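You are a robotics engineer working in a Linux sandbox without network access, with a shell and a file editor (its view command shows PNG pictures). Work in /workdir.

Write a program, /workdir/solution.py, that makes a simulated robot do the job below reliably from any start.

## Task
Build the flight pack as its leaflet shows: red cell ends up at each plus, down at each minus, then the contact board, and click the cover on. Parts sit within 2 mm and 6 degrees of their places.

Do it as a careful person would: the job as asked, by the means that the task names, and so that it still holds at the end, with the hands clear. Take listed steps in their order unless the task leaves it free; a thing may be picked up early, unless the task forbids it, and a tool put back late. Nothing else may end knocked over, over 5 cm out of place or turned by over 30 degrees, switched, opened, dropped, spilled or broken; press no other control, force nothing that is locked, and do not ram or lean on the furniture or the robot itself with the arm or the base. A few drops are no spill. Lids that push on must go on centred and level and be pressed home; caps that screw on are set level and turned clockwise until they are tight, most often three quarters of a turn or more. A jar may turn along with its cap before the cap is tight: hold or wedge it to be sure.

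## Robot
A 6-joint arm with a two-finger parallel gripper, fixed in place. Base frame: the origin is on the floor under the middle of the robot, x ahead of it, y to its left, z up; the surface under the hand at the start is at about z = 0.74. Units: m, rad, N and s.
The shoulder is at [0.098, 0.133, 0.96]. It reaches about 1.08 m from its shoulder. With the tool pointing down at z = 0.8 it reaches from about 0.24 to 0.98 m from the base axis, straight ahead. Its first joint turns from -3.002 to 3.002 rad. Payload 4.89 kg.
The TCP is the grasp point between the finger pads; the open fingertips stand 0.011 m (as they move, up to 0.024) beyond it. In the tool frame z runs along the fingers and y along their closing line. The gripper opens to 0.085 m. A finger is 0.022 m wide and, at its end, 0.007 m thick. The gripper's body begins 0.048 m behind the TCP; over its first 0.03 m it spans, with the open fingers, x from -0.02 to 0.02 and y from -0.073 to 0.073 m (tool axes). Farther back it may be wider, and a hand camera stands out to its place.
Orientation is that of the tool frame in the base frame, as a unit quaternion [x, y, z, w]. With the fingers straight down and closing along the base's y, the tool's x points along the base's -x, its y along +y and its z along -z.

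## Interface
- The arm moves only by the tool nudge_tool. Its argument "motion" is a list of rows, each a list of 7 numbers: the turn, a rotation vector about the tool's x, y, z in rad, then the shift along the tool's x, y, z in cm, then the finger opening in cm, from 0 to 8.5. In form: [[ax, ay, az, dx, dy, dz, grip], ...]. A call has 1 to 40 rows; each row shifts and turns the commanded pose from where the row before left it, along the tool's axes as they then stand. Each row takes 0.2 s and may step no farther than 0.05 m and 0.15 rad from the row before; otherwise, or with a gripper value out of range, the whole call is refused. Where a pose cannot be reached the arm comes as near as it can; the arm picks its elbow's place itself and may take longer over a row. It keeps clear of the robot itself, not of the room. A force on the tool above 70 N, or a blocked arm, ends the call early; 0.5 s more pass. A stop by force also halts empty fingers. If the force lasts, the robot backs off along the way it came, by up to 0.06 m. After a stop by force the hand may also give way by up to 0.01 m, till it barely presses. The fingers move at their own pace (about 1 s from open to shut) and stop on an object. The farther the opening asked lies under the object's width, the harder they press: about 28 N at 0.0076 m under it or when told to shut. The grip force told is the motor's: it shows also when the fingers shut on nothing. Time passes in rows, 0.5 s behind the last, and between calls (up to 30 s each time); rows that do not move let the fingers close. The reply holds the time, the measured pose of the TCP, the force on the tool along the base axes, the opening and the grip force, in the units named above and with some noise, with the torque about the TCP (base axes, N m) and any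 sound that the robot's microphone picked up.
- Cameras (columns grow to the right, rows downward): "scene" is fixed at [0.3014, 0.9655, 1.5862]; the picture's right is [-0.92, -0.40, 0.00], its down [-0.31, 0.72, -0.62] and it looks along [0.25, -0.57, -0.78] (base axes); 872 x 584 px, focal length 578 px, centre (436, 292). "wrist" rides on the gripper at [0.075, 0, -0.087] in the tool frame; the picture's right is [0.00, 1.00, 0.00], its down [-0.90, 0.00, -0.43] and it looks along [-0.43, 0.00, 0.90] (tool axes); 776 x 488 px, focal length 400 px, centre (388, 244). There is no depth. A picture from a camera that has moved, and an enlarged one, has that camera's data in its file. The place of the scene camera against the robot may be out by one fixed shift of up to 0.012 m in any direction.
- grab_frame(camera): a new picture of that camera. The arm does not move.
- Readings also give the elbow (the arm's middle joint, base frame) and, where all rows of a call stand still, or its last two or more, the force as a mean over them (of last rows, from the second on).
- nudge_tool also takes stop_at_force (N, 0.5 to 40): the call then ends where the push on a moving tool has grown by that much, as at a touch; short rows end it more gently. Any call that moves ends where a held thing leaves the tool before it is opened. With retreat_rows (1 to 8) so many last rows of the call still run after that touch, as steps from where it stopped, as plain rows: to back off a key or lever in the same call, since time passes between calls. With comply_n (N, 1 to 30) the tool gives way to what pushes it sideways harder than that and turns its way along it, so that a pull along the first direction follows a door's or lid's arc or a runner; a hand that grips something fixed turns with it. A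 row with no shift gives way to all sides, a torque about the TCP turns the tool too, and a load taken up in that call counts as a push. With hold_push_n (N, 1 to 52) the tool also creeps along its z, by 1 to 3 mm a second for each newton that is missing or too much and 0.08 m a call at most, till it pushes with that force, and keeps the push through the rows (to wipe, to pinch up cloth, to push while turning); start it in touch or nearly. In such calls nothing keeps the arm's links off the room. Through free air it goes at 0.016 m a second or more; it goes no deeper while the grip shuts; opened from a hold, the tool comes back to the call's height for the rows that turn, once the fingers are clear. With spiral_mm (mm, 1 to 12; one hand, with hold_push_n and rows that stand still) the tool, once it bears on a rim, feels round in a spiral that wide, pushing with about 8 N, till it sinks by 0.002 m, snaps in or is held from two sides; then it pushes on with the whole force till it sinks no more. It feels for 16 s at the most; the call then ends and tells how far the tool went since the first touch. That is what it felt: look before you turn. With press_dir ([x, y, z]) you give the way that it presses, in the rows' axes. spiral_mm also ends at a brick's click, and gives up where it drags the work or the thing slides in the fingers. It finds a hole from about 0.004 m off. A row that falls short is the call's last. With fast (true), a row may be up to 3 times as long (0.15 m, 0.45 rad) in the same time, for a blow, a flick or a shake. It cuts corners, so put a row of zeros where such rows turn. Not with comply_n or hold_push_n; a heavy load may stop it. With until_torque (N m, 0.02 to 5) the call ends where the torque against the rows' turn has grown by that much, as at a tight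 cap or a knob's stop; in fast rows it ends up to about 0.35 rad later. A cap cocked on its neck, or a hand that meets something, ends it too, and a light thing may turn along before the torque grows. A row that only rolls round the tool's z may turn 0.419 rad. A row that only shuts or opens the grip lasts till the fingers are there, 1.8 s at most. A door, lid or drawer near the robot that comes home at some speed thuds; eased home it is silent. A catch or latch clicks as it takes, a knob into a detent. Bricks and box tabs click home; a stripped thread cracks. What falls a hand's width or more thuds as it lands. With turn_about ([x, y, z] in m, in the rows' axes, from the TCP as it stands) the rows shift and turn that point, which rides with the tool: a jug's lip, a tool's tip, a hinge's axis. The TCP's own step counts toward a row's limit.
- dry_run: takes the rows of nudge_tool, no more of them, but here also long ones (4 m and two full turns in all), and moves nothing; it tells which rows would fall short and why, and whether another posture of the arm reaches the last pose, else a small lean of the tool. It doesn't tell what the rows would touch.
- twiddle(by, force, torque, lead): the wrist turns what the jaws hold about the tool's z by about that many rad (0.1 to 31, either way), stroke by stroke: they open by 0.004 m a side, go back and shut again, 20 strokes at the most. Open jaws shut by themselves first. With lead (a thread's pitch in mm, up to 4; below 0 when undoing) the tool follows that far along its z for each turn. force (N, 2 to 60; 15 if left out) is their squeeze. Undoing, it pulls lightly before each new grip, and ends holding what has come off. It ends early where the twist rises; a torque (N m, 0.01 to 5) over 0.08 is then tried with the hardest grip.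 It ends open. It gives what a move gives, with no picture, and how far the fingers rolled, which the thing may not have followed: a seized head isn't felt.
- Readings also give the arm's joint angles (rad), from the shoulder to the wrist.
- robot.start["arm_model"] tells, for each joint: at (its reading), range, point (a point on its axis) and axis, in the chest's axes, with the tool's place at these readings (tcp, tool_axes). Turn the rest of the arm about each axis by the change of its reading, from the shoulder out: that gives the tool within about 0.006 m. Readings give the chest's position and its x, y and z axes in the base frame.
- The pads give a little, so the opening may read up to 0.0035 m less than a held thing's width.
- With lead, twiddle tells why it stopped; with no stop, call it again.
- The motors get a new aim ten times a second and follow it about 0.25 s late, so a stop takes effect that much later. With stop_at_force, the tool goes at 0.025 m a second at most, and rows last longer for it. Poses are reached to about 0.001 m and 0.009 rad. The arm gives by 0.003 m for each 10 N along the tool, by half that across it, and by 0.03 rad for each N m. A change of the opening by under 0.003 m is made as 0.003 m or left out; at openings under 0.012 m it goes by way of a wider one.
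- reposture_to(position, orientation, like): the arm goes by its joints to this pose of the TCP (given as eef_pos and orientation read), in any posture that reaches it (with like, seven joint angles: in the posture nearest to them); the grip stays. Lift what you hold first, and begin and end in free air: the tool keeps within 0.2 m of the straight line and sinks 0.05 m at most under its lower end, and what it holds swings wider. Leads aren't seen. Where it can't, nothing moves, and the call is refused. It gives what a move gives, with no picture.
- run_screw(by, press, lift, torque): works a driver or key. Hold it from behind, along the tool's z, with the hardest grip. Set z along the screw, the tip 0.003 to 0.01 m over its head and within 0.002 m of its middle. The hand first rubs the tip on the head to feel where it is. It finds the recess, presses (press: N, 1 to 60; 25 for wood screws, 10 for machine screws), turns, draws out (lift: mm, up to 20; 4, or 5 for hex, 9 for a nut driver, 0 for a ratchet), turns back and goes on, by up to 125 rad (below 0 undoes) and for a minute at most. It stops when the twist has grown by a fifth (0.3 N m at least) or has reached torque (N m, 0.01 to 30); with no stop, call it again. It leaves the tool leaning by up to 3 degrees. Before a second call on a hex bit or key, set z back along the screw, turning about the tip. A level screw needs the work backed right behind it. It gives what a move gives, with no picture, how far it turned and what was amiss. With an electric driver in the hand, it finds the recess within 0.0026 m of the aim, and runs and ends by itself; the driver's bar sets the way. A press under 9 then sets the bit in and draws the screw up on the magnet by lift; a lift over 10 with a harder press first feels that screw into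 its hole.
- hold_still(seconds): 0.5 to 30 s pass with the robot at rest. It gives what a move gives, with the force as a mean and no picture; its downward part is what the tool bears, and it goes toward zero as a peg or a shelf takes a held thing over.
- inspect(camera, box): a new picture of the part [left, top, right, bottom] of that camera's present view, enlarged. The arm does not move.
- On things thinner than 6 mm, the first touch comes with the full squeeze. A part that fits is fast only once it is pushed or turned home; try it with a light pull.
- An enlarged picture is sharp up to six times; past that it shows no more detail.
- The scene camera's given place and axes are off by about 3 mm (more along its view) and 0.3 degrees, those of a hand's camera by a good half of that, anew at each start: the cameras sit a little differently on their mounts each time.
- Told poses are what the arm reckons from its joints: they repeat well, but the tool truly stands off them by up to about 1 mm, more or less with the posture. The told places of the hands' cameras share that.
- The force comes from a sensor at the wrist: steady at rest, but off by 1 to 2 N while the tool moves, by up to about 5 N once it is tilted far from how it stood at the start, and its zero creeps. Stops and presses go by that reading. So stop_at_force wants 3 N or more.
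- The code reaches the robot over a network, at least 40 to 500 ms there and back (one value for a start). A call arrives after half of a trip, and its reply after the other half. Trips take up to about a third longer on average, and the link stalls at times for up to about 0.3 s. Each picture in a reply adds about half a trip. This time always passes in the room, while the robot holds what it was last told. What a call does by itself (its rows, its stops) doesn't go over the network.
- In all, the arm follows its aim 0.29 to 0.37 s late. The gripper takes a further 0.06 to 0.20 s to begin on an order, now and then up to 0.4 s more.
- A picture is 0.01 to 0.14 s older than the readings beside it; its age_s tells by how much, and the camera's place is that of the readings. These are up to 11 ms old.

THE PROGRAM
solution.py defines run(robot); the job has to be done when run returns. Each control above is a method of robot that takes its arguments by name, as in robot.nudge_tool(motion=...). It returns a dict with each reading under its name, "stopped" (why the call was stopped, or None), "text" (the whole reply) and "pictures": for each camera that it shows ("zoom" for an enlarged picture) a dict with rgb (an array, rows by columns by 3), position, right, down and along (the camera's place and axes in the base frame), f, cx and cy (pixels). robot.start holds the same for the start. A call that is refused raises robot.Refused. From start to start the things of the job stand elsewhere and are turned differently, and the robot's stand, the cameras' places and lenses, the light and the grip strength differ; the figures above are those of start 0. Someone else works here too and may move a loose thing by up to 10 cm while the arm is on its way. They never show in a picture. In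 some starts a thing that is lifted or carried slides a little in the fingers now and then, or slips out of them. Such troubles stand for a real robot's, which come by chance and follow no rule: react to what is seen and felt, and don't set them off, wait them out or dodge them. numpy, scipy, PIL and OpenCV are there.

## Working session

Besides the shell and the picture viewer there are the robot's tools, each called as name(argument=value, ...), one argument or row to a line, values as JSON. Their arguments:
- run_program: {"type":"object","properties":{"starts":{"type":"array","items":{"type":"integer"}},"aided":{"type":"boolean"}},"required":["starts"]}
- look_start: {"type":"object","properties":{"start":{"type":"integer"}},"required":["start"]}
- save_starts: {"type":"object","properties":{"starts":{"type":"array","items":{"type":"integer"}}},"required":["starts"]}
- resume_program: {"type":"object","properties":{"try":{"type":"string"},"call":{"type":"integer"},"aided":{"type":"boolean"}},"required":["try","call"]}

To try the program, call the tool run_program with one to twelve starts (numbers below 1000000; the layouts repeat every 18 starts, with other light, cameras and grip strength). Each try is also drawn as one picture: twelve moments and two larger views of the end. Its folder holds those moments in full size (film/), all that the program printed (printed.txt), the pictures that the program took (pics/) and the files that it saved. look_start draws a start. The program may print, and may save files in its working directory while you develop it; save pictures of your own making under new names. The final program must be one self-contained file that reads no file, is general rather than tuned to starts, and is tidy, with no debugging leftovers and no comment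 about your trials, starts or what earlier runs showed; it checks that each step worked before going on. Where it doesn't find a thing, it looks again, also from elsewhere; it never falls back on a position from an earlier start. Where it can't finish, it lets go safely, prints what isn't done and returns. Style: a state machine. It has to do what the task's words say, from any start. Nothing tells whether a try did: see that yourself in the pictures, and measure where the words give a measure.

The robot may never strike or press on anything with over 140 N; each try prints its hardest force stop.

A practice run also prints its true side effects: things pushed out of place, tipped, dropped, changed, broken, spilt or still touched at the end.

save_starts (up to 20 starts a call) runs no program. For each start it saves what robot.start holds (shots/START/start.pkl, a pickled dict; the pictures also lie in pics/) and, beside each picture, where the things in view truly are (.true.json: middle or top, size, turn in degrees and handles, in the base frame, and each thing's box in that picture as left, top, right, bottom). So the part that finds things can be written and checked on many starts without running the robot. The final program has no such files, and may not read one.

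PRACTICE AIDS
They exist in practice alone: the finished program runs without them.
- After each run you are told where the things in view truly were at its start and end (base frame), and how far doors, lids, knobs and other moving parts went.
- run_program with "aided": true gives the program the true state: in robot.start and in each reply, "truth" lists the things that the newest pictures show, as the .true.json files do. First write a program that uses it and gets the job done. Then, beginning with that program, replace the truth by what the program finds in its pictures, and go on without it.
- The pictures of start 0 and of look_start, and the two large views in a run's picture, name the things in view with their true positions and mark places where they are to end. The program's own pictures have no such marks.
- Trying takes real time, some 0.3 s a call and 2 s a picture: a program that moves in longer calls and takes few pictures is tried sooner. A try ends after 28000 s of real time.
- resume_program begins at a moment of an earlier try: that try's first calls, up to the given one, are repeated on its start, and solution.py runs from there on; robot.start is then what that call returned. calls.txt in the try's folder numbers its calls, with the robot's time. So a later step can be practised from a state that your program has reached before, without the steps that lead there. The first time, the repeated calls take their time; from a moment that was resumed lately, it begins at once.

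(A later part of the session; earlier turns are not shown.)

```bash
cd /workdir && cat src/p1_geometry.py src/p2_vision.py
```

```text
"""Builds the flight pack: twelve cells in the leaflet's order, the contact board, the cover.

The job is a state machine (class Job). Every part is found by fitting its outline to pictures,
measured again in the hand, put in under a force guard, and checked before the next step.
Lengths are in metres and angles in radians unless a factor MM or DEG says otherwise.
"""
from collections import namedtuple
from enum import Enum
from functools import lru_cache, partial
from itertools import product

import cv2
import numpy as np
from scipy import ndimage
from scipy.spatial.transform import Rotation

MM = 1e-3
DEG = np.pi / 180
X, Y, Z = np.eye(3)

# The bench and the patch of it that is searched, measured from the middle of the case.
BENCH_Z = 0.74
PATCH = np.array([[-0.26, 0.36], [-0.52, 0.48]])

# Cell: origin in its middle, z towards the red end.
CELL_RADIUS = 10.5 * MM
CELL_HALF = 35 * MM
RED_BAND_Z = 23.3 * MM

# Case: origin in the middle of its top face, x from the thick pin to the thin pin.
CASE_HEIGHT = 50 * MM
CASE_HALF = np.array([90, 29]) * MM
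STEP_HALF = np.array([86.7, 25.7]) * MM
LEDGE_Z = -10 * MM
SOCKETS = np.array([[(column - 2.5) * 24.5, (row - 0.5) * 24.5, 0]
                    for column in range(6) for row in range(2)]) * MM
SOCKET_DEPTH = 46 * MM
SEATED_TOP = 2 * CELL_HALF - SOCKET_DEPTH
PIN_X = 81.25 * MM
PIN_TOP = 33 * MM
MARK_Z = -22.7 * MM

# Board: origin in the middle of its top face, x from the wide hole to the narrow hole.
BOARD_HALF = np.array([86.4, 24.9]) * MM
BOARD_THICKNESS = 2.8 * MM
BLOCK = (np.array([0, 0, 6.1]) * MM, np.array([25, 13, 6.1]) * MM)
PLUG = (np.array([-58, 0, 4]) * MM, np.array([6, 10, 4]) * MM)

# Cover: origin in the middle of its top face, x along the label's text.
COVER_HALF = np.array([90, 29]) * MM
COVER_HEIGHT = 54 * MM
LABEL_HALF = np.array([65, 22]) * MM


# ---------------------------------------------------------------------------- geometry

def unit(v):
    v = np.asarray(v, float)
    return v / np.maximum(np.linalg.norm(v, axis=-1, keepdims=True), 1e-12)


def turn(rotation_vector):
    return cv2.Rodrigues(np.asarray(rotation_vector, float))[0]


def turn_vector(matrix):
    return Rotation.from_matrix(matrix).as_rotvec()


def heading(angle):
    return np.array([np.cos(angle), np.sin(angle), 0.0])


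class Pose:
    """A position p with axes R (as columns)."""

    def __init__(self, p=(0, 0, 0), R=np.eye(3)):
        self.p = np.array(p, float)
        self.R = np.array(R, float)

    def __matmul__(self, other):
        return Pose(self.world(other.p), self.R @ other.R)

    def inverse(self):
        return Pose(-self.p @ self.R, self.R.T)

    def world(self, points):
        return np.asarray(points) @ self.R.T + self.p

    def local(self, points):
        return (np.asarray(points) - self.p) @ self.R

    def shifted(self, offset):
        return Pose(self.p + offset, self.R)

    def nudged(self, change):
        """Shifted along and turned about its own axes by the six numbers of change."""
        return self @ Pose(change[:3], turn(change[3:6]))

    def offset_from(self, other):
        """The distance and the angle between two poses."""
        return np.linalg.norm(self.p - other.p), np.linalg.norm(turn_vector(other.R.T @ self.R))


HALF_TURN = Pose(R=turn(np.pi * Z))
CORNERS = np.array([[i, j, k] for i in (-1, 1) for j in (-1, 1) for k in (-1, 1)])


def box_corners(pose, middle, half):
    return pose.world(middle + CORNERS * half)


def behind_box(points, eye, middle, half):
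    """Which points a box hides from the eye."""
    ray = eye - points
    ray[np.abs(ray) < 1e-9] = 1e-9
    low, high = (middle - half - points) / ray, (middle + half - points) / ray
    enter, leave = np.minimum(low, high).max(axis=1), np.maximum(low, high).min(axis=1)
    return (leave > np.maximum(enter, 0)) & (enter < 1)


# ---------------------------------------------------------------------------- pictures

WRIST_MOUNT = Pose([0.075, 0, -0.0874], turn(-25.5 * DEG * Y) @ turn(90 * DEG * Z))

# Weights of red, green and blue that make one kind of surface stand out.
TINTS = {
    "cell": (1, -2, 1),
    "red": (1, 0, -1),
    "green": (-1, 2, -1),
    "white": (1 / 3, 1 / 3, 1 / 3),
}


class Camera:
    """What is known of a camera's errors: those of its told pose, and those of its mount."""

    def __init__(self):
        self.told_shift = np.zeros(3)
        self.told_turn = np.eye(3)
        self.mount = Pose()


class View:
    """One picture with its geometry. open is 1 where nothing known stands in the way."""

    def __init__(self, picture, camera):
        self.rgb = cv2.GaussianBlur(np.asarray(picture["rgb"], np.float32), (0, 0), 0.7)
        self.size = np.array(self.rgb.shape[1::-1])
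        self.focal = picture["f"]
        self.centre = np.array([picture["cx"], picture["cy"]]) - 0.5
        u, _, v = np.linalg.svd(np.array([picture[axis] for axis in ("right", "down", "along")]).T)
        self.told = Pose(picture["position"], u @ v)
        self.camera = camera
        self.layers = {}
        self.open = np.ones(self.rgb.shape[:2], np.float32)

    @property
    def nominal(self):
        return Pose(self.told.p - self.camera.told_shift, self.camera.told_turn.T @ self.told.R)

    @property
    def pose(self):
        return self.nominal @ self.camera.mount

    @property
    def tool(self):
        """For a wrist picture: the pose of the tool, with more digits than the arm tells."""
        return self.nominal @ WRIST_MOUNT.inverse()

    def project(self, points):
        """The pixels of points, and how many pixels a metre covers there."""
        local = self.pose.local(points)
        scale = self.focal / np.maximum(local[..., 2], 1e-3)
        return local[..., :2] * scale[..., None] + self.centre, scale

    def silhouette(self, corners, margin=0):
        """The pixels that a convex body covers, widened by a margin of pixels."""
        image = np.zeros(self.open.shape, np.uint8)
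        if self.pose.local(corners)[:, 2].min() > 0.01:
            hull = cv2.convexHull(np.round(self.project(corners)[0]).astype(np.int32))
            cv2.fillConvexPoly(image, hull, 1)
            cv2.polylines(image, [hull], True, 1, 2 * margin + 1)
        return image > 0

    def hide(self, corners, margin=3):
        self.open[self.silhouette(corners, margin)] = 0

    def tint(self, name):
        """How strongly each pixel shows a tint, in grey levels."""
        if name not in self.layers:
            if name == "dark":
                self.layers[name] = -60 * np.log(self.tint("white") + 8)
            else:
                self.layers[name] = self.rgb @ np.array(TINTS[name], np.float32)
        return self.layers[name]

    def share(self, name):
        """A tint as a share of the pixel's brightness, so that the exposure drops out."""
        return self.tint(name) / (3 * self.tint("white") + 40)

    @staticmethod
    def read(image, pixels):
        """The image at these pixels; zero outside of it."""
        flat = np.clip(pixels, -9, 2e4).astype(np.float32).reshape(-1, 2)
        padded = np.pad(flat, ((0, -len(flat) % 1024), (0, 0))).reshape(-1, 1024, 2)
        values = cv2.remap(image, padded, None, cv2.INTER_LINEAR)
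        return values.ravel()[:len(flat)].reshape(pixels.shape[:-1])

    def sample(self, image, points):
        """The image where these points show, and whether each is in open view."""
        pixels = self.project(points)[0]
        return self.read(image, pixels), self.read(self.open, pixels) > 0.999


def ramp(values, low, high):
    return np.clip((values - low) / (high - low), 0, 1).astype(np.float32)


def plane_grid(x_range, y_range, z, pitch):
    x, y = np.meshgrid(np.arange(*x_range, pitch), np.arange(*y_range, pitch), indexing="ij")
    return np.stack([x, y, np.full_like(x, z)], axis=-1)


def mosaic(views, images, points):
    """The mean of the views' images at these points, and how many views show each."""
    total, count = 0.0, 0.0
    for view, image in zip(views, images):
        values, seen = view.sample(image, points)
        total, count = total + values * seen, count + seen
    return (total / np.maximum(count, 1)).astype(np.float32), count


def best_match(image, grid, pattern, half_length):
    """The level pose at which a flat pattern(x, y) correlates best with an image on a grid."""
    pitch = grid[0, 1, 1] - grid[0, 0, 1]
    radius = int(half_length / pitch) + 1
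    u, v = np.mgrid[-radius:radius + 1, -radius:radius + 1] * pitch
    best = (-np.inf, None)
    for yaw in np.arange(-180, 0, 5) * DEG:
        values, inside = pattern(u * np.cos(yaw) + v * np.sin(yaw), v * np.cos(yaw) - u * np.sin(yaw))
        window = (inside / inside.sum()).astype(np.float32)
        kernel = ((values - values[inside].mean()) / values[inside].std() * window).astype(np.float32)
        mean, square, product = (cv2.filter2D(a, -1, k, borderType=cv2.BORDER_REPLICATE)
                                 for a, k in ((image, window), (image ** 2, window), (image, kernel)))
        score = product / np.sqrt(np.maximum(square - mean ** 2, 0) + 0.01)
        index = np.unravel_index(score.argmax(), score.shape)
        if score[index] > best[0]:
            best = (score[index], Pose(grid[index], turn(yaw * Z)))
    return best


# ---------------------------------------------------------------------------- outlines

# Points on an edge, its direction there, and the direction in which a tint falls across it.
Edge = namedtuple("Edge", "points along falling tint")


def line_edge(start, end, falling, tint, spacing=4 * MM):
    start, end = np.array(start, float), np.array(end, float)
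    points = np.linspace(start, end, max(3, int(np.linalg.norm(end - start) / spacing)))
    return Edge(points, np.tile(unit(end - start), (len(points), 1)), np.tile(falling, (len(points), 1)), tint)


def arc_edge(middle, radius, sign, tint, around=0.0, spread=np.pi, count=16):
    """Part of a circle about z; the tint falls outward if sign is 1 and inward if it is -1."""
    angles = around + spread * np.linspace(-1, 1, 2 * count + 1)[1::2]
    outward = np.stack([np.cos(angles), np.sin(angles), 0 * angles], axis=1)
    return Edge(middle + radius * outward, np.cross(Z, outward), sign * outward, tint)


def side_edge(half, z, outward, sign, tint, middle=0.0, spacing=4 * MM):
    """One side of a level rectangle, without its round corners."""
    along = np.cross(Z, outward)
    centre = middle + outward * (np.abs(outward[:2]) @ half) + z * Z
    reach = along * (np.abs(along[:2]) @ half - 4 * MM)
    return line_edge(centre - reach, centre + reach, sign * outward, tint, spacing)


def keep(edge, wanted):
    return Edge(edge.points[wanted], edge.along[wanted], edge.falling[wanted], edge.tint)


SIDES = (X, Y, -X, -Y)


def cell_outline(eye):
    distance, azimuth = np.hypot(eye[0], eye[1]), np.arctan2(eye[1], eye[0])
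    near = np.arccos(min(1.0, CELL_RADIUS / max(distance, 1e-6)))
    rim = CELL_RADIUS - 0.2 * MM
    edges = []
    if near > 0.3:
        for side in (heading(azimuth - near), heading(azimuth + near)):
            edges.append(line_edge(CELL_RADIUS * side - 33 * MM * Z, CELL_RADIUS * side + 28 * MM * Z,
                                   side, "cell"))
    if distance > 0.35 * np.linalg.norm(eye):
        band = arc_edge(RED_BAND_Z * Z, CELL_RADIUS, 1, "red", azimuth, 0.7 * near, 12)
        edges.append(band._replace(falling=np.tile(-Z, (12, 1))))
    for end, disc in ((1, 4.2 * MM), (-1, 9.0 * MM)):
        middle = end * (CELL_HALF - 0.3 * MM) * Z
        facing = end * unit(eye - middle)[2]
        if facing > 0:
            arc = arc_edge(middle, rim, 1, "cell", azimuth + np.pi, np.pi - near - 0.1, 12)
            if facing > 0.35:
                edges.append(arc_edge(end * CELL_HALF * Z, disc, -1, "cell", count=12))
        elif near > 0.3:
            arc = arc_edge(middle, rim, 1, "cell", azimuth, near - 0.1, 10)
        else:
            continue
        edges.append(arc._replace(falling=arc.falling + end * Z))
    return edges


def standing_cell_outline(foot):
    """The outline of a cell without the part below foot (along its z, or against it if negative)."""
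    direction, hidden = np.sign(foot), abs(foot)
    return lambda eye: [keep(edge, direction * edge.points[:, 2] > hidden - CELL_HALF)
                        for edge in cell_outline(eye)]


def socket_rim(socket):
    return arc_edge(SOCKETS[socket] - 0.7 * MM * Z, 10.9 * MM, 1, "dark")


def case_outline(empty_sockets):
    def outline(eye):
        edges = [socket_rim(socket) for socket in empty_sockets]
        for outward in SIDES:
            rims = [(np.abs(outward[:2]) @ half - eye @ outward, half, z)
                    for half, z in ((STEP_HALF, 0.0), (CASE_HALF, LEDGE_Z))]
            if rims[1][0] > 0:
                _, half, z = max(rims, key=lambda rim: rim[0] / (eye[2] - rim[2]))
                edges.append(side_edge(half, z, outward, 1, "red"))
        return edges
    return outline


def board_outline(eye):
    edges = []
    for outward in SIDES:
        facing = eye @ outward > np.abs(outward[:2]) @ BOARD_HALF
        edges.append(side_edge(BOARD_HALF, -BOARD_THICKNESS * facing, outward, 1, "green"))
        for pad_x in (-49.2 * MM, 49.2 * MM):
            edges.append(side_edge(np.array([21, 21]) * MM, 0.2 * MM, outward, -1, "green", pad_x * X))
    for middle, half in (BLOCK, PLUG):
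        edges = [keep(edge, ~behind_box(edge.points, eye, middle, half + 1.2 * MM)) for edge in edges]
    return edges


def cover_outline(eye):
    edges = []
    for outward in SIDES:
        spacing = 4 * MM if outward[1] else 2 * MM
        edges.append(side_edge(LABEL_HALF, 0, outward, -1, "white", spacing=spacing))
        if eye @ outward < np.abs(outward[:2]) @ COVER_HALF:
            edges.append(side_edge(COVER_HALF - 0.2 * MM, -0.4 * MM, outward, 1, "white", spacing=2 * spacing))
    return edges


# ---------------------------------------------------------------------------- fitting

# Model points, the pixels found for them, the edge's normal there, and pixels per metre.
Matches = namedtuple("Matches", "points pixels normals scale found")
Fit = namedtuple("Fit", "pose support")


def match_edges(view, edges, pose, reach):
    """Looks for each edge point across its edge, as far as reach to either side."""
    points, along, falling = (np.concatenate([edge[i] for edge in edges]) for i in range(3))
    tints = np.concatenate([[edge.tint] * len(edge.points) for edge in edges])
    pixels, scale = view.project(pose.world(points))
    along, falling = (view.project(pose.world(points + 1e-4 * step))[0] - pixels for step in (along, falling))
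    along = unit(along)
    normals = np.stack([along[:, 1], -along[:, 0]], axis=1)
    normals *= np.sign((normals * falling).sum(axis=1, keepdims=True))
    steps = np.linspace(-1, 1, 21)
    spans = np.maximum(reach * scale, 5.0)[:, None] * normals
    rays = pixels[:, None] + steps[:, None] * spans[:, None]
    seen = view.read(view.open, rays).min(axis=1) > 0.999
    profile = np.zeros(rays.shape[:2])
    for tint in set(tints):
        own = tints == tint
        profile[own] = np.mean([view.read(view.tint(tint), rays[own] + shift * along[own, None])
                                for shift in (-1.5, 0, 1.5)], axis=0)
    fall = -ndimage.gaussian_filter1d(profile, 1.0, axis=1, order=1, mode="nearest")
    peak = np.clip((fall * (1 - 0.5 * steps ** 2)).argmax(axis=1), 1, len(steps) - 2)
    rows = np.arange(len(peak))
    before, at, after = (fall[rows, peak + i] for i in (-1, 0, 1))
    fraction = np.clip(0.5 * (after - before) / np.maximum(2 * at - before - after, 1e-6), -1, 1)
    contrast = profile[rows, np.maximum(peak - 4, 0)] - profile[rows, np.minimum(peak + 4, len(steps) - 1)]
    found = (contrast > 14) & (at >= np.maximum(before, after))
    pixels = pixels + (steps[peak] + fraction * (steps[1] - steps[0]))[:, None] * spans
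    return Matches(*(part[seen] for part in (points, pixels, normals, scale, found)))


def misfit(view, matches, pose):
    """How far each matched point lies from the edge that was found, in metres."""
    apart = view.project(pose.world(matches.points))[0] - matches.pixels
    return (apart * matches.normals).sum(axis=1) / matches.scale


def fit_outline(views, outline, guess, slack, reaches, camera=None):
    """Fits a pose to pictures, searching ever closer to the outline (reaches, in mm).

    slack tells how far the pose may be from the guess, in mm along and degrees about its axes.
    With a camera, six more numbers do so for that camera's mount, which is then fitted too.
    The support is the share of the outline in view that lies on an edge of the pictures.
    """
    slack = np.maximum(slack, 1e-3) * np.resize([MM, MM, MM, DEG, DEG, DEG], len(slack))
    mount = camera.mount if camera else None

    def pose_at(change):
        if camera:
            camera.mount = mount.nudged(change[6:] * slack[6:])
        return guess.nudged(change[:6] * slack[:6])

    def errors(change):
        pose = pose_at(change)
        return np.concatenate([misfit(view, m, pose) for view, m in zip(views, matches)])

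    change = np.zeros(len(slack))
    for reach in np.array(reaches) * MM:
        pose = pose_at(change)
        matches = [match_edges(view, outline(pose.local(view.pose.p)), pose, reach) for view in views]
        found = np.concatenate([m.found for m in matches])
        if found.sum() < 8:
            return Fit(pose, 0.0)
        noise = np.hypot(0.12 * MM, 0.35 / np.concatenate([m.scale for m in matches]))
        error = errors(change)
        slopes = np.stack([(errors(change + step) - error) / 1e-3 for step in 1e-3 * np.eye(len(slack))], axis=1)
        start = change
        for width in np.geomspace(reach / 2, reach / 8, 8):
            left = error + slopes @ (change - start)
            spread = np.maximum(width, noise)
            weight = found / (1 + (left / (1.5 * spread)) ** 2) ** 2 / (2 * spread) ** 2
            normal = slopes.T @ (weight[:, None] * slopes) + np.eye(len(slack))
            change = change - np.linalg.solve(normal, slopes.T @ (weight * left) + change)
    on_edge = found & (np.abs(errors(change)) < np.maximum(3 * noise, reach / 2))
    return Fit(pose_at(change), on_edge.mean())
```

```bash
cd /workdir && cat src/p3_find.py src/dev.py build.py chk.py; python3 build.py dev; wc -l solution.py
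```

```text
# ---------------------------------------------------------------------------- finding things

def match_case(view):
    """A rough pose of the case from the pattern of its sockets, or None."""
    def pattern(x, y):
        holes = np.min([np.hypot(x - socket[0], y - socket[1]) for socket in SOCKETS], axis=0)
        return ramp(holes, 8 * MM, 13 * MM), (np.abs(x) < 80 * MM) & (np.abs(y) < 25 * MM)

    grid = plane_grid((0.2, 1.0), (-0.8, 0.9), BENCH_Z + CASE_HEIGHT, 2 * MM)
    brightness, seen = view.sample(view.tint("dark") / -60, grid)
    if not seen.any():
        return None
    score, pose = best_match(np.where(seen, brightness, np.median(brightness[seen])), grid, pattern, 0.09)
    return pose if score > 0.65 else None


def by_marks(view, case):
    """The case's pose turned so that its first column is the one marked plus, or None."""
    spots = np.array([[x, 0, z] for x, z in ((0, 0), (3, 0), (-3, 0), (0, 3), (0, -3))]) * MM
    wall = np.sign(case.local(view.pose.p)[1]) * CASE_HALF[1] * Y + MARK_Z * Z
    marks = SOCKETS[::2, :1] * X + wall
    plus = np.median(view.sample(view.share("red"), case.world(marks[:, None] + spots))[0], axis=1) > 0.1
    votes = int(plus[::2].sum()) - int(plus[1::2].sum())
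    return None if votes == 0 else case if votes > 0 else case @ HALF_TURN


def patch_grid(case, z, pitch):
    return plane_grid(case.p[0] + PATCH[0], case.p[1] + PATCH[1], z, pitch)


def off_bench(view):
    """How far each pixel's red share and cell share lie from those of the bare bench."""
    if "off bench" not in view.layers:
        colour = np.stack([view.share("red"), view.share("cell")], axis=-1)
        bluish = (colour[..., 0] < -0.06) & (np.abs(colour[..., 1] + 0.03) < 0.05) & (view.open > 0)
        view.layers["off bench"] = colour - (np.median(colour[bluish], axis=0) if bluish.any() else 0)
    return view.layers["off bench"]


def bench_likeness(view):
    return 1 - ramp(np.linalg.norm(off_bench(view) / (0.075, 0.04), axis=-1), 0.7, 1.3)


def cell_likeness(view):
    return ramp(off_bench(view)[..., 1] - np.clip(view.share("red"), 0, 0.1), 0.06, 0.12)


def cell_hull(cell, margin=0.0):
    ring = arc_edge(0, CELL_RADIUS + margin, 1, "cell").points
    return cell.world(np.concatenate([ring + end * (CELL_HALF + margin) * Z for end in (-1, 1)]))


def stands(cell):
    return abs(cell.R[2, 2]) > np.cos(12 * DEG)


def cell_at(middle, axis):
    """A cell's pose with its y level."""
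    level = unit(np.cross(Z, axis)) if np.hypot(axis[0], axis[1]) > 1e-6 else Y
    return Pose(middle, np.stack([np.cross(level, axis), level, axis], axis=1))


def at_rest(cell):
    """A fitted pose made exact where the cell plainly stands, or lies on the bench."""
    axis = cell.R[:, 2]
    if abs(axis[2]) > np.cos(2 * DEG):
        return cell_at(cell.p, np.sign(axis[2]) * Z)
    if abs(axis[2]) < np.sin(3 * DEG) and abs(cell.p[2] - BENCH_Z - CELL_RADIUS) < 2 * MM:
        return cell_at([*cell.p[:2], BENCH_Z + CELL_RADIUS], unit(axis * (1, 1, 0)))
    return cell_at(cell.p, axis)


def fit_cell(views, guess, slack, reaches):
    outline = standing_cell_outline(np.sign(guess.R[2, 2]) * 20 * MM) if stands(guess) else cell_outline
    pose, support = fit_outline(views, outline, guess, slack, reaches)
    return Fit(at_rest(pose), support)


def red_end_forward(views, cell):
    """The cell with its z towards its red end; an end that can't be seen is the lower one."""
    ring = arc_edge(0, 7.5 * MM, 1, "red", count=8).points
    upward = cell.R[:, 2] * (1 if cell.R[2, 2] >= 0 else -1)
    cell = cell_at(cell.p, upward)
    images = [ramp(view.share("red"), 0.08, 0.2) for view in views]
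    upper, lower = (mosaic(views, images, cell.world(ring + end * 33.5 * MM * Z))[0].mean() for end in (1, -1))
    return cell if upper > max(0.6 * lower, 0.2) else cell_at(cell.p, -upward)


def cell_guesses(views, evidence, case):
    """For each peak of the views' summed evidence a standing, a lying and a leaning cell; best first."""
    pitch = 4 * MM
    grid = patch_grid(case, BENCH_Z + 2.5 * MM, pitch)[:, :, None] + pitch * np.arange(29)[:, None] * Z
    volume = sum(view.read(cv2.GaussianBlur(image, (0, 0), 3), view.project(grid)[0])
                 for view, image in zip(views, evidence))

    def best_line(middles, axes, span):
        lines = middles[:, None] + np.linspace(*span, 7)[:, None] * MM * axes[:, None]
        scores = ndimage.map_coordinates(volume, ((lines - grid[0, 0, 0]) / pitch).T, order=1).mean(axis=0)
        scores[lines[..., 2].min(axis=1) < BENCH_Z + 6 * MM] = 0
        return scores.max(), cell_at(middles[scores.argmax()], axes[scores.argmax()])

    around = np.array([[x, y, 0] for x in range(-28, 29, 4) for y in range(-28, 29, 4)]) * MM
    beside = around[np.abs(around).max(axis=1) < 9 * MM]
    level = np.array([heading(yaw) for yaw in np.arange(0, 360, 10) * DEG])
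    slanted = np.concatenate([level * np.cos(rise) + np.sin(rise) * Z for rise in np.linspace(0, 90, 8) * DEG])
    slanted, slides = np.repeat(slanted, 9, axis=0), np.tile(np.linspace(-28, 28, 9) * MM, len(slanted))
    groups = []
    for peak in grid[(volume == ndimage.maximum_filter(volume, 5)) & (volume > 0.9)]:
        foot = np.array([*peak[:2], BENCH_Z])
        groups.append([
            best_line(foot + beside + (CELL_HALF + 3 * MM) * Z, np.tile(Z, (len(beside), 1)), (-10, 28)),
            best_line(np.tile(foot + around + CELL_RADIUS * Z, (18, 1)),
                      np.repeat(level[:18], len(around), axis=0), (-30, 30)),
            best_line(peak + slides[:, None] * slanted, slanted, (-30, 30))])
    groups.sort(key=lambda group: -max(score for score, _ in group))
    return [[cell for score, cell in group if score > 0.7] for group in groups]


def find_cells(views, case, known):
    """The cells in the pictures other than the known ones. Each takes up the pixels it explains."""
    evidence = [(cell_likeness(view) - bench_likeness(view) - ramp(-off_bench(view)[..., 1], 0.05, 0.09))
                * view.open for view in views]
    inside = np.array([[x, y, z] for x, y in ((5, 0), (-5, 0), (0, 5), (0, -5)) for z in range(-30, 31, 6)]) * MM

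    def explain(cell):
        for view, image in zip(views, evidence):
            image[view.silhouette(cell_hull(cell), 2) & (image > 0)] = 0

    def backed(cell):
        points = cell.world(inside)
        if stands(cell):
            points = points[points[:, 2] > points[:, 2].min() + 20 * MM]
        shares = np.sort([view.sample(image, points)[0].mean() for view, image in zip(views, evidence)])
        apart = all(np.linalg.norm(cell.p - other.p) > 15 * MM for other in known + cells)
        return apart and shares[-2] > 0.15 and shares.sum() > 0.7

    def fitted(guess):
        tilt = 0.5 if stands(guess) else 8
        return fit_cell(views, red_end_forward(views, guess), [5, 5, 5, tilt, tilt, 0], [8, 6, 4, 3])

    cells = []
    for cell in known:
        explain(cell)
    for least_support in (0.7, 0.45):
        for group in cell_guesses(views, evidence, case):
            fits = [fitted(guess) for guess in group if backed(guess)]
            fits = [fit for fit in fits if fit.support > least_support and backed(fit.pose)]
            if fits:
                cells.append(red_end_forward(views, max(fits, key=lambda fit: fit.support).pose))
                explain(cells[-1])
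    return cells


def best_in_views(views, images, grid, pattern):
    """The best match of a pattern in each view, best first."""
    matches = []
    for view, image in zip(views, images):
        values, seen = view.sample(image, grid)
        if seen.any():
            matches.append((*best_match(np.where(seen, values, np.median(values[seen])), grid, pattern, 0.11), view))
    return sorted(matches, key=lambda match: -match[0])


def find_board(views, case):
    """The board's pose, or None. Its green frame is matched in single views and fitted in all."""
    def pattern(x, y):
        on_board = (np.abs(x) < BOARD_HALF[0]) & (np.abs(y) < BOARD_HALF[1])
        frame = on_board & ((np.abs(x) > 70 * MM) | (np.abs(y) > 21 * MM))
        return frame.astype(float), (np.abs(x) < 98 * MM) & (np.abs(y) < 36 * MM)

    images = [cv2.GaussianBlur(ramp(view.share("green"), 0.08, 0.25), (0, 0), 1.2) for view in views]
    for level in BENCH_Z + np.array([19, 75]) * MM:
        fits = []
        for _, match, view in best_in_views(views, images, patch_grid(case, level, 3 * MM), pattern)[:3]:
            sight = (view.pose.p - match.p) / (view.pose.p[2] - match.p[2])
            for rise, roll in ((0, 0), (-15, 0), (18, 0), (-3, -22), (-3, 22)):
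                guess = match.shifted(sight * rise * MM).nudged([0, 0, 0, roll * DEG, 0, 0])
                fits.append(fit_outline(views, board_outline, guess, [6, 6, 8, 12, 5, 4], [9, 6, 4, 3]))
        board, support = max(fits, key=lambda fit: fit.support, default=(None, 0))
        if support > 0.45:
            board = max((board, board @ HALF_TURN), key=lambda pose: plug_redness(views, pose))
            if plug_redness(views, board) > 0.12:
                return board
    return None


def plug_redness(views, board):
    top = board.world(PLUG[0] + CORNERS * PLUG[1] * (0.4, 0.5, 0) + PLUG[1] * Z)
    return mosaic(views, [view.share("red") for view in views], top)[0].mean()


def find_cover(views, case):
    """The cover's pose, or None, from its dark label on the white top."""
    def pattern(x, y):
        label = (np.abs(x) < LABEL_HALF[0]) & (np.abs(y) < LABEL_HALF[1])
        text = (np.abs(x) < 54 * MM) & (np.abs(y) < 11 * MM)
        return 1.0 - label, (np.abs(x) < COVER_HALF[0]) & (np.abs(y) < COVER_HALF[1]) & ~text

    images = [view.tint("dark") / -60 for view in views]
    for level in BENCH_Z + np.array([COVER_HEIGHT, 100 * MM]):
        fits = []
        for _, match, view in best_in_views(views, images, patch_grid(case, level, 3 * MM), pattern)[:4]:
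            sight = (view.pose.p - match.p) / (view.pose.p[2] - match.p[2])
            for rise in (0, 15):
                fits.append(fit_outline(views, cover_outline, match.shifted(sight * rise * MM),
                                        [6, 6, 6, 5, 3, 4], [9, 6, 4, 3]))
        cover, support = max(fits, key=lambda fit: fit.support, default=(None, 0))
        if support > 0.55:
            return by_text(views, cover)
    return None


def by_text(views, cover):
    """The cover's pose turned so that its text reads along x: the first line is the longer one."""
    def overhang(pose):
        ends = np.array([[side * x, y, 0] for side in (-1, 1) for x in (49.5, 51, 52.5) for y in range(3, 10)]) * MM
        return mosaic(views, [view.tint("white") for view in views], pose.world(ends))[0].mean()

    return max((cover, cover @ HALF_TURN), key=overhang)


import pickle as _pickle, traceback as _tb
class _Logger:
    def __init__(s, robot):
        s._r = robot; s.Refused = robot.Refused; s.start = robot.start; s.log = [('start', {}, s._strip(robot.start))]
        s.truth = robot.start.get('truth')
    def _strip(s, rep):
        rep = dict(rep)
        rep['pictures'] = {k: {a: b for a, b in p.items() if a != 'rgb'} for k, p in rep.get('pictures', {}).items()}
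        return rep
    def __getattr__(s, name):
        def call(**kw):
            rep = getattr(s._r, name)(**kw)
            s.log.append((name, kw, s._strip(rep)))
            if rep.get('heard') or (rep.get('stopped') and 'as much as was asked' not in rep['stopped']):
                print('\n   [%d %s] %s | %s' % (len(s.log) - 1, name, rep.get('stopped'), rep.get('heard')))
            return rep
        return call
_events = []
def _pr(p): return (p.p, p.R)
def _hook(r):
    def truth_note(part, pose):
        truth = next((rep['truth'] for _, _, rep in reversed(r.log) if rep.get('truth') and 'wrist' in rep['pictures'] or 'zoom' in rep['pictures'] and rep.get('truth')), None)
        if not truth: return
        key = {'cell': 'lithium', 'contact board': 'green contact', 'cover': 'cover'}[part.name]
        mid = pose.world({'cell': 0 * Z, 'contact board': 3.3 * MM * Z, 'cover': -27 * MM * Z}[part.name])
        ts = [t for t in truth if key in t['name']]
        if ts:
            t = min(ts, key=lambda t: np.linalg.norm(mid - t['centre']))
            print('<err', np.round((mid - t['centre']) / MM, 1), 'tilt', round(np.degrees(np.arccos(np.clip(pose.R[2, 2], -1, 1))), 1), t.get('tilt'), end='> ')
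    fih = Part.fit_in_hand
    def fit_in_hand(self, view, grip):
        f = fih(self, view, grip); c = view.camera
        _events.append(('held', len(r.log) - 1, type(self).__name__, _pr(grip), _pr(f.pose), f.support, _pr(c.mount), c.told_shift, c.told_turn))
        truth_note(self, f.pose)
        return f
    Part.fit_in_hand = fit_in_hand
    g = Job.grasp
    def grasp(self):
        truth_note(self.plan.part, self.plan.part.pose); return g(self)
    Job.grasp = grasp
    sv = Job.survey
    def survey(self):
        first = len(r.log); c = self.arm.camera; seated = dict(self.bench.seated); case = self.bench.case
        try: return sv(self)
        finally: _events.append(('survey', first, len(r.log), _pr(case), seated, bool(self.bench.in_pack), _pr(c.mount), c.told_shift, c.told_turn))
    Job.survey = survey
_run = run
def run(robot):
    import io, contextlib
    r = _Logger(robot); out = io.StringIO()
    _hook(r)
    class Tee:
        def write(s, t):
            out.write(t.replace('PLAN', '#%d PLAN' % len(r.log)))
        def flush(s): pass
    try:
        with contextlib.redirect_stdout(Tee()):
            _run(r)
    except Exception:
        out.write('CRASH ' + _tb.format_exc())
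    finally:
        _pickle.dump(r.log, open('log.pkl', 'wb'))
        _pickle.dump(_events, open('events.pkl', 'wb'))
        open('notes.txt', 'w').write(out.getvalue())
        import re
        for l in out.getvalue().split('\n'):
            m = re.search(r'([A-Z_]{5,}: .*|SPIRAL.*|CRASH.*|   \[.*|The .*|Not done.*|No [a-z].*|.*Error.*)', l)
            if m: print(m.group(1)[:150])
import glob,sys
s=''.join(open(f).read() for f in sorted(glob.glob('/workdir/src/p*.py'))).rstrip()+'\n'
open('/workdir/sol.py','w').write(s)
for a in sys.argv[1:]:
    if a!='lib': s+='\n\n'+open('/workdir/src/%s.py'%a).read()
if 'lib' not in sys.argv: open('/workdir/solution.py','w').write(s)
"""verify aided runs against logged truth; summarise notes"""
import sys,pickle,glob,re,numpy as np
for d in sorted(sum([glob.glob('runs/%s*'%a) for a in sys.argv[1:]],[])):
    log=pickle.load(open(d+'/log.pkl','rb'))
    cells=board=cover=case=None
    for n,k,rep in log:
        t=rep.get('truth')
        if not t or not rep['pictures']: continue
        cs=[x for x in t if x['name']=='cell case']
        if not cs: continue
        c=np.array(cs[0]['centre'])
        inn=[x for x in t if 'lithium' in x['name'] and abs(x['centre'][0]-c[0])<.016 and abs(x['centre'][1]-c[1])<.065 and abs(x['centre'][2]-.779)<.0015]
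        if len(inn)==12: cells=''.join('+' if x['tilt']<90 else '-' for x in sorted(inn,key=lambda x:-x['centre'][1]))
        for x in t:
            if x['name']=='green contact board' and np.linalg.norm((np.array(x['centre'])-c)[:2])<.02: board=(np.round((np.array(x['centre'])-c)*1000).tolist(),x['yaw'],x.get('tilt'))
            if x['name']=='pack cover': cover=(np.round((np.array(x['centre'])-c)*1000).tolist(),x['yaw'],x.get('tilt'))
    notes=open(d+'/notes.txt').read()
    errs=[np.array(m.split(),float) for m in re.findall(r'<err \[([^\]]*)\]',notes)]
    held=[float(m) for m in re.findall(r'held ([\d.]+)',notes)]; close=[float(m) for m in re.findall(r'close ([\d.]+)',notes)]
    print(d[5:],cells,board,cover,'maxerr',np.abs(errs).max(0) if errs else None,'held',min(held,default=0),'close',min(close,default=0),'spir',notes.count('SPIRAL'),'surveys',notes.count('survey'),notes.strip().split('\n')[-1][:20])
1741 solution.py
```

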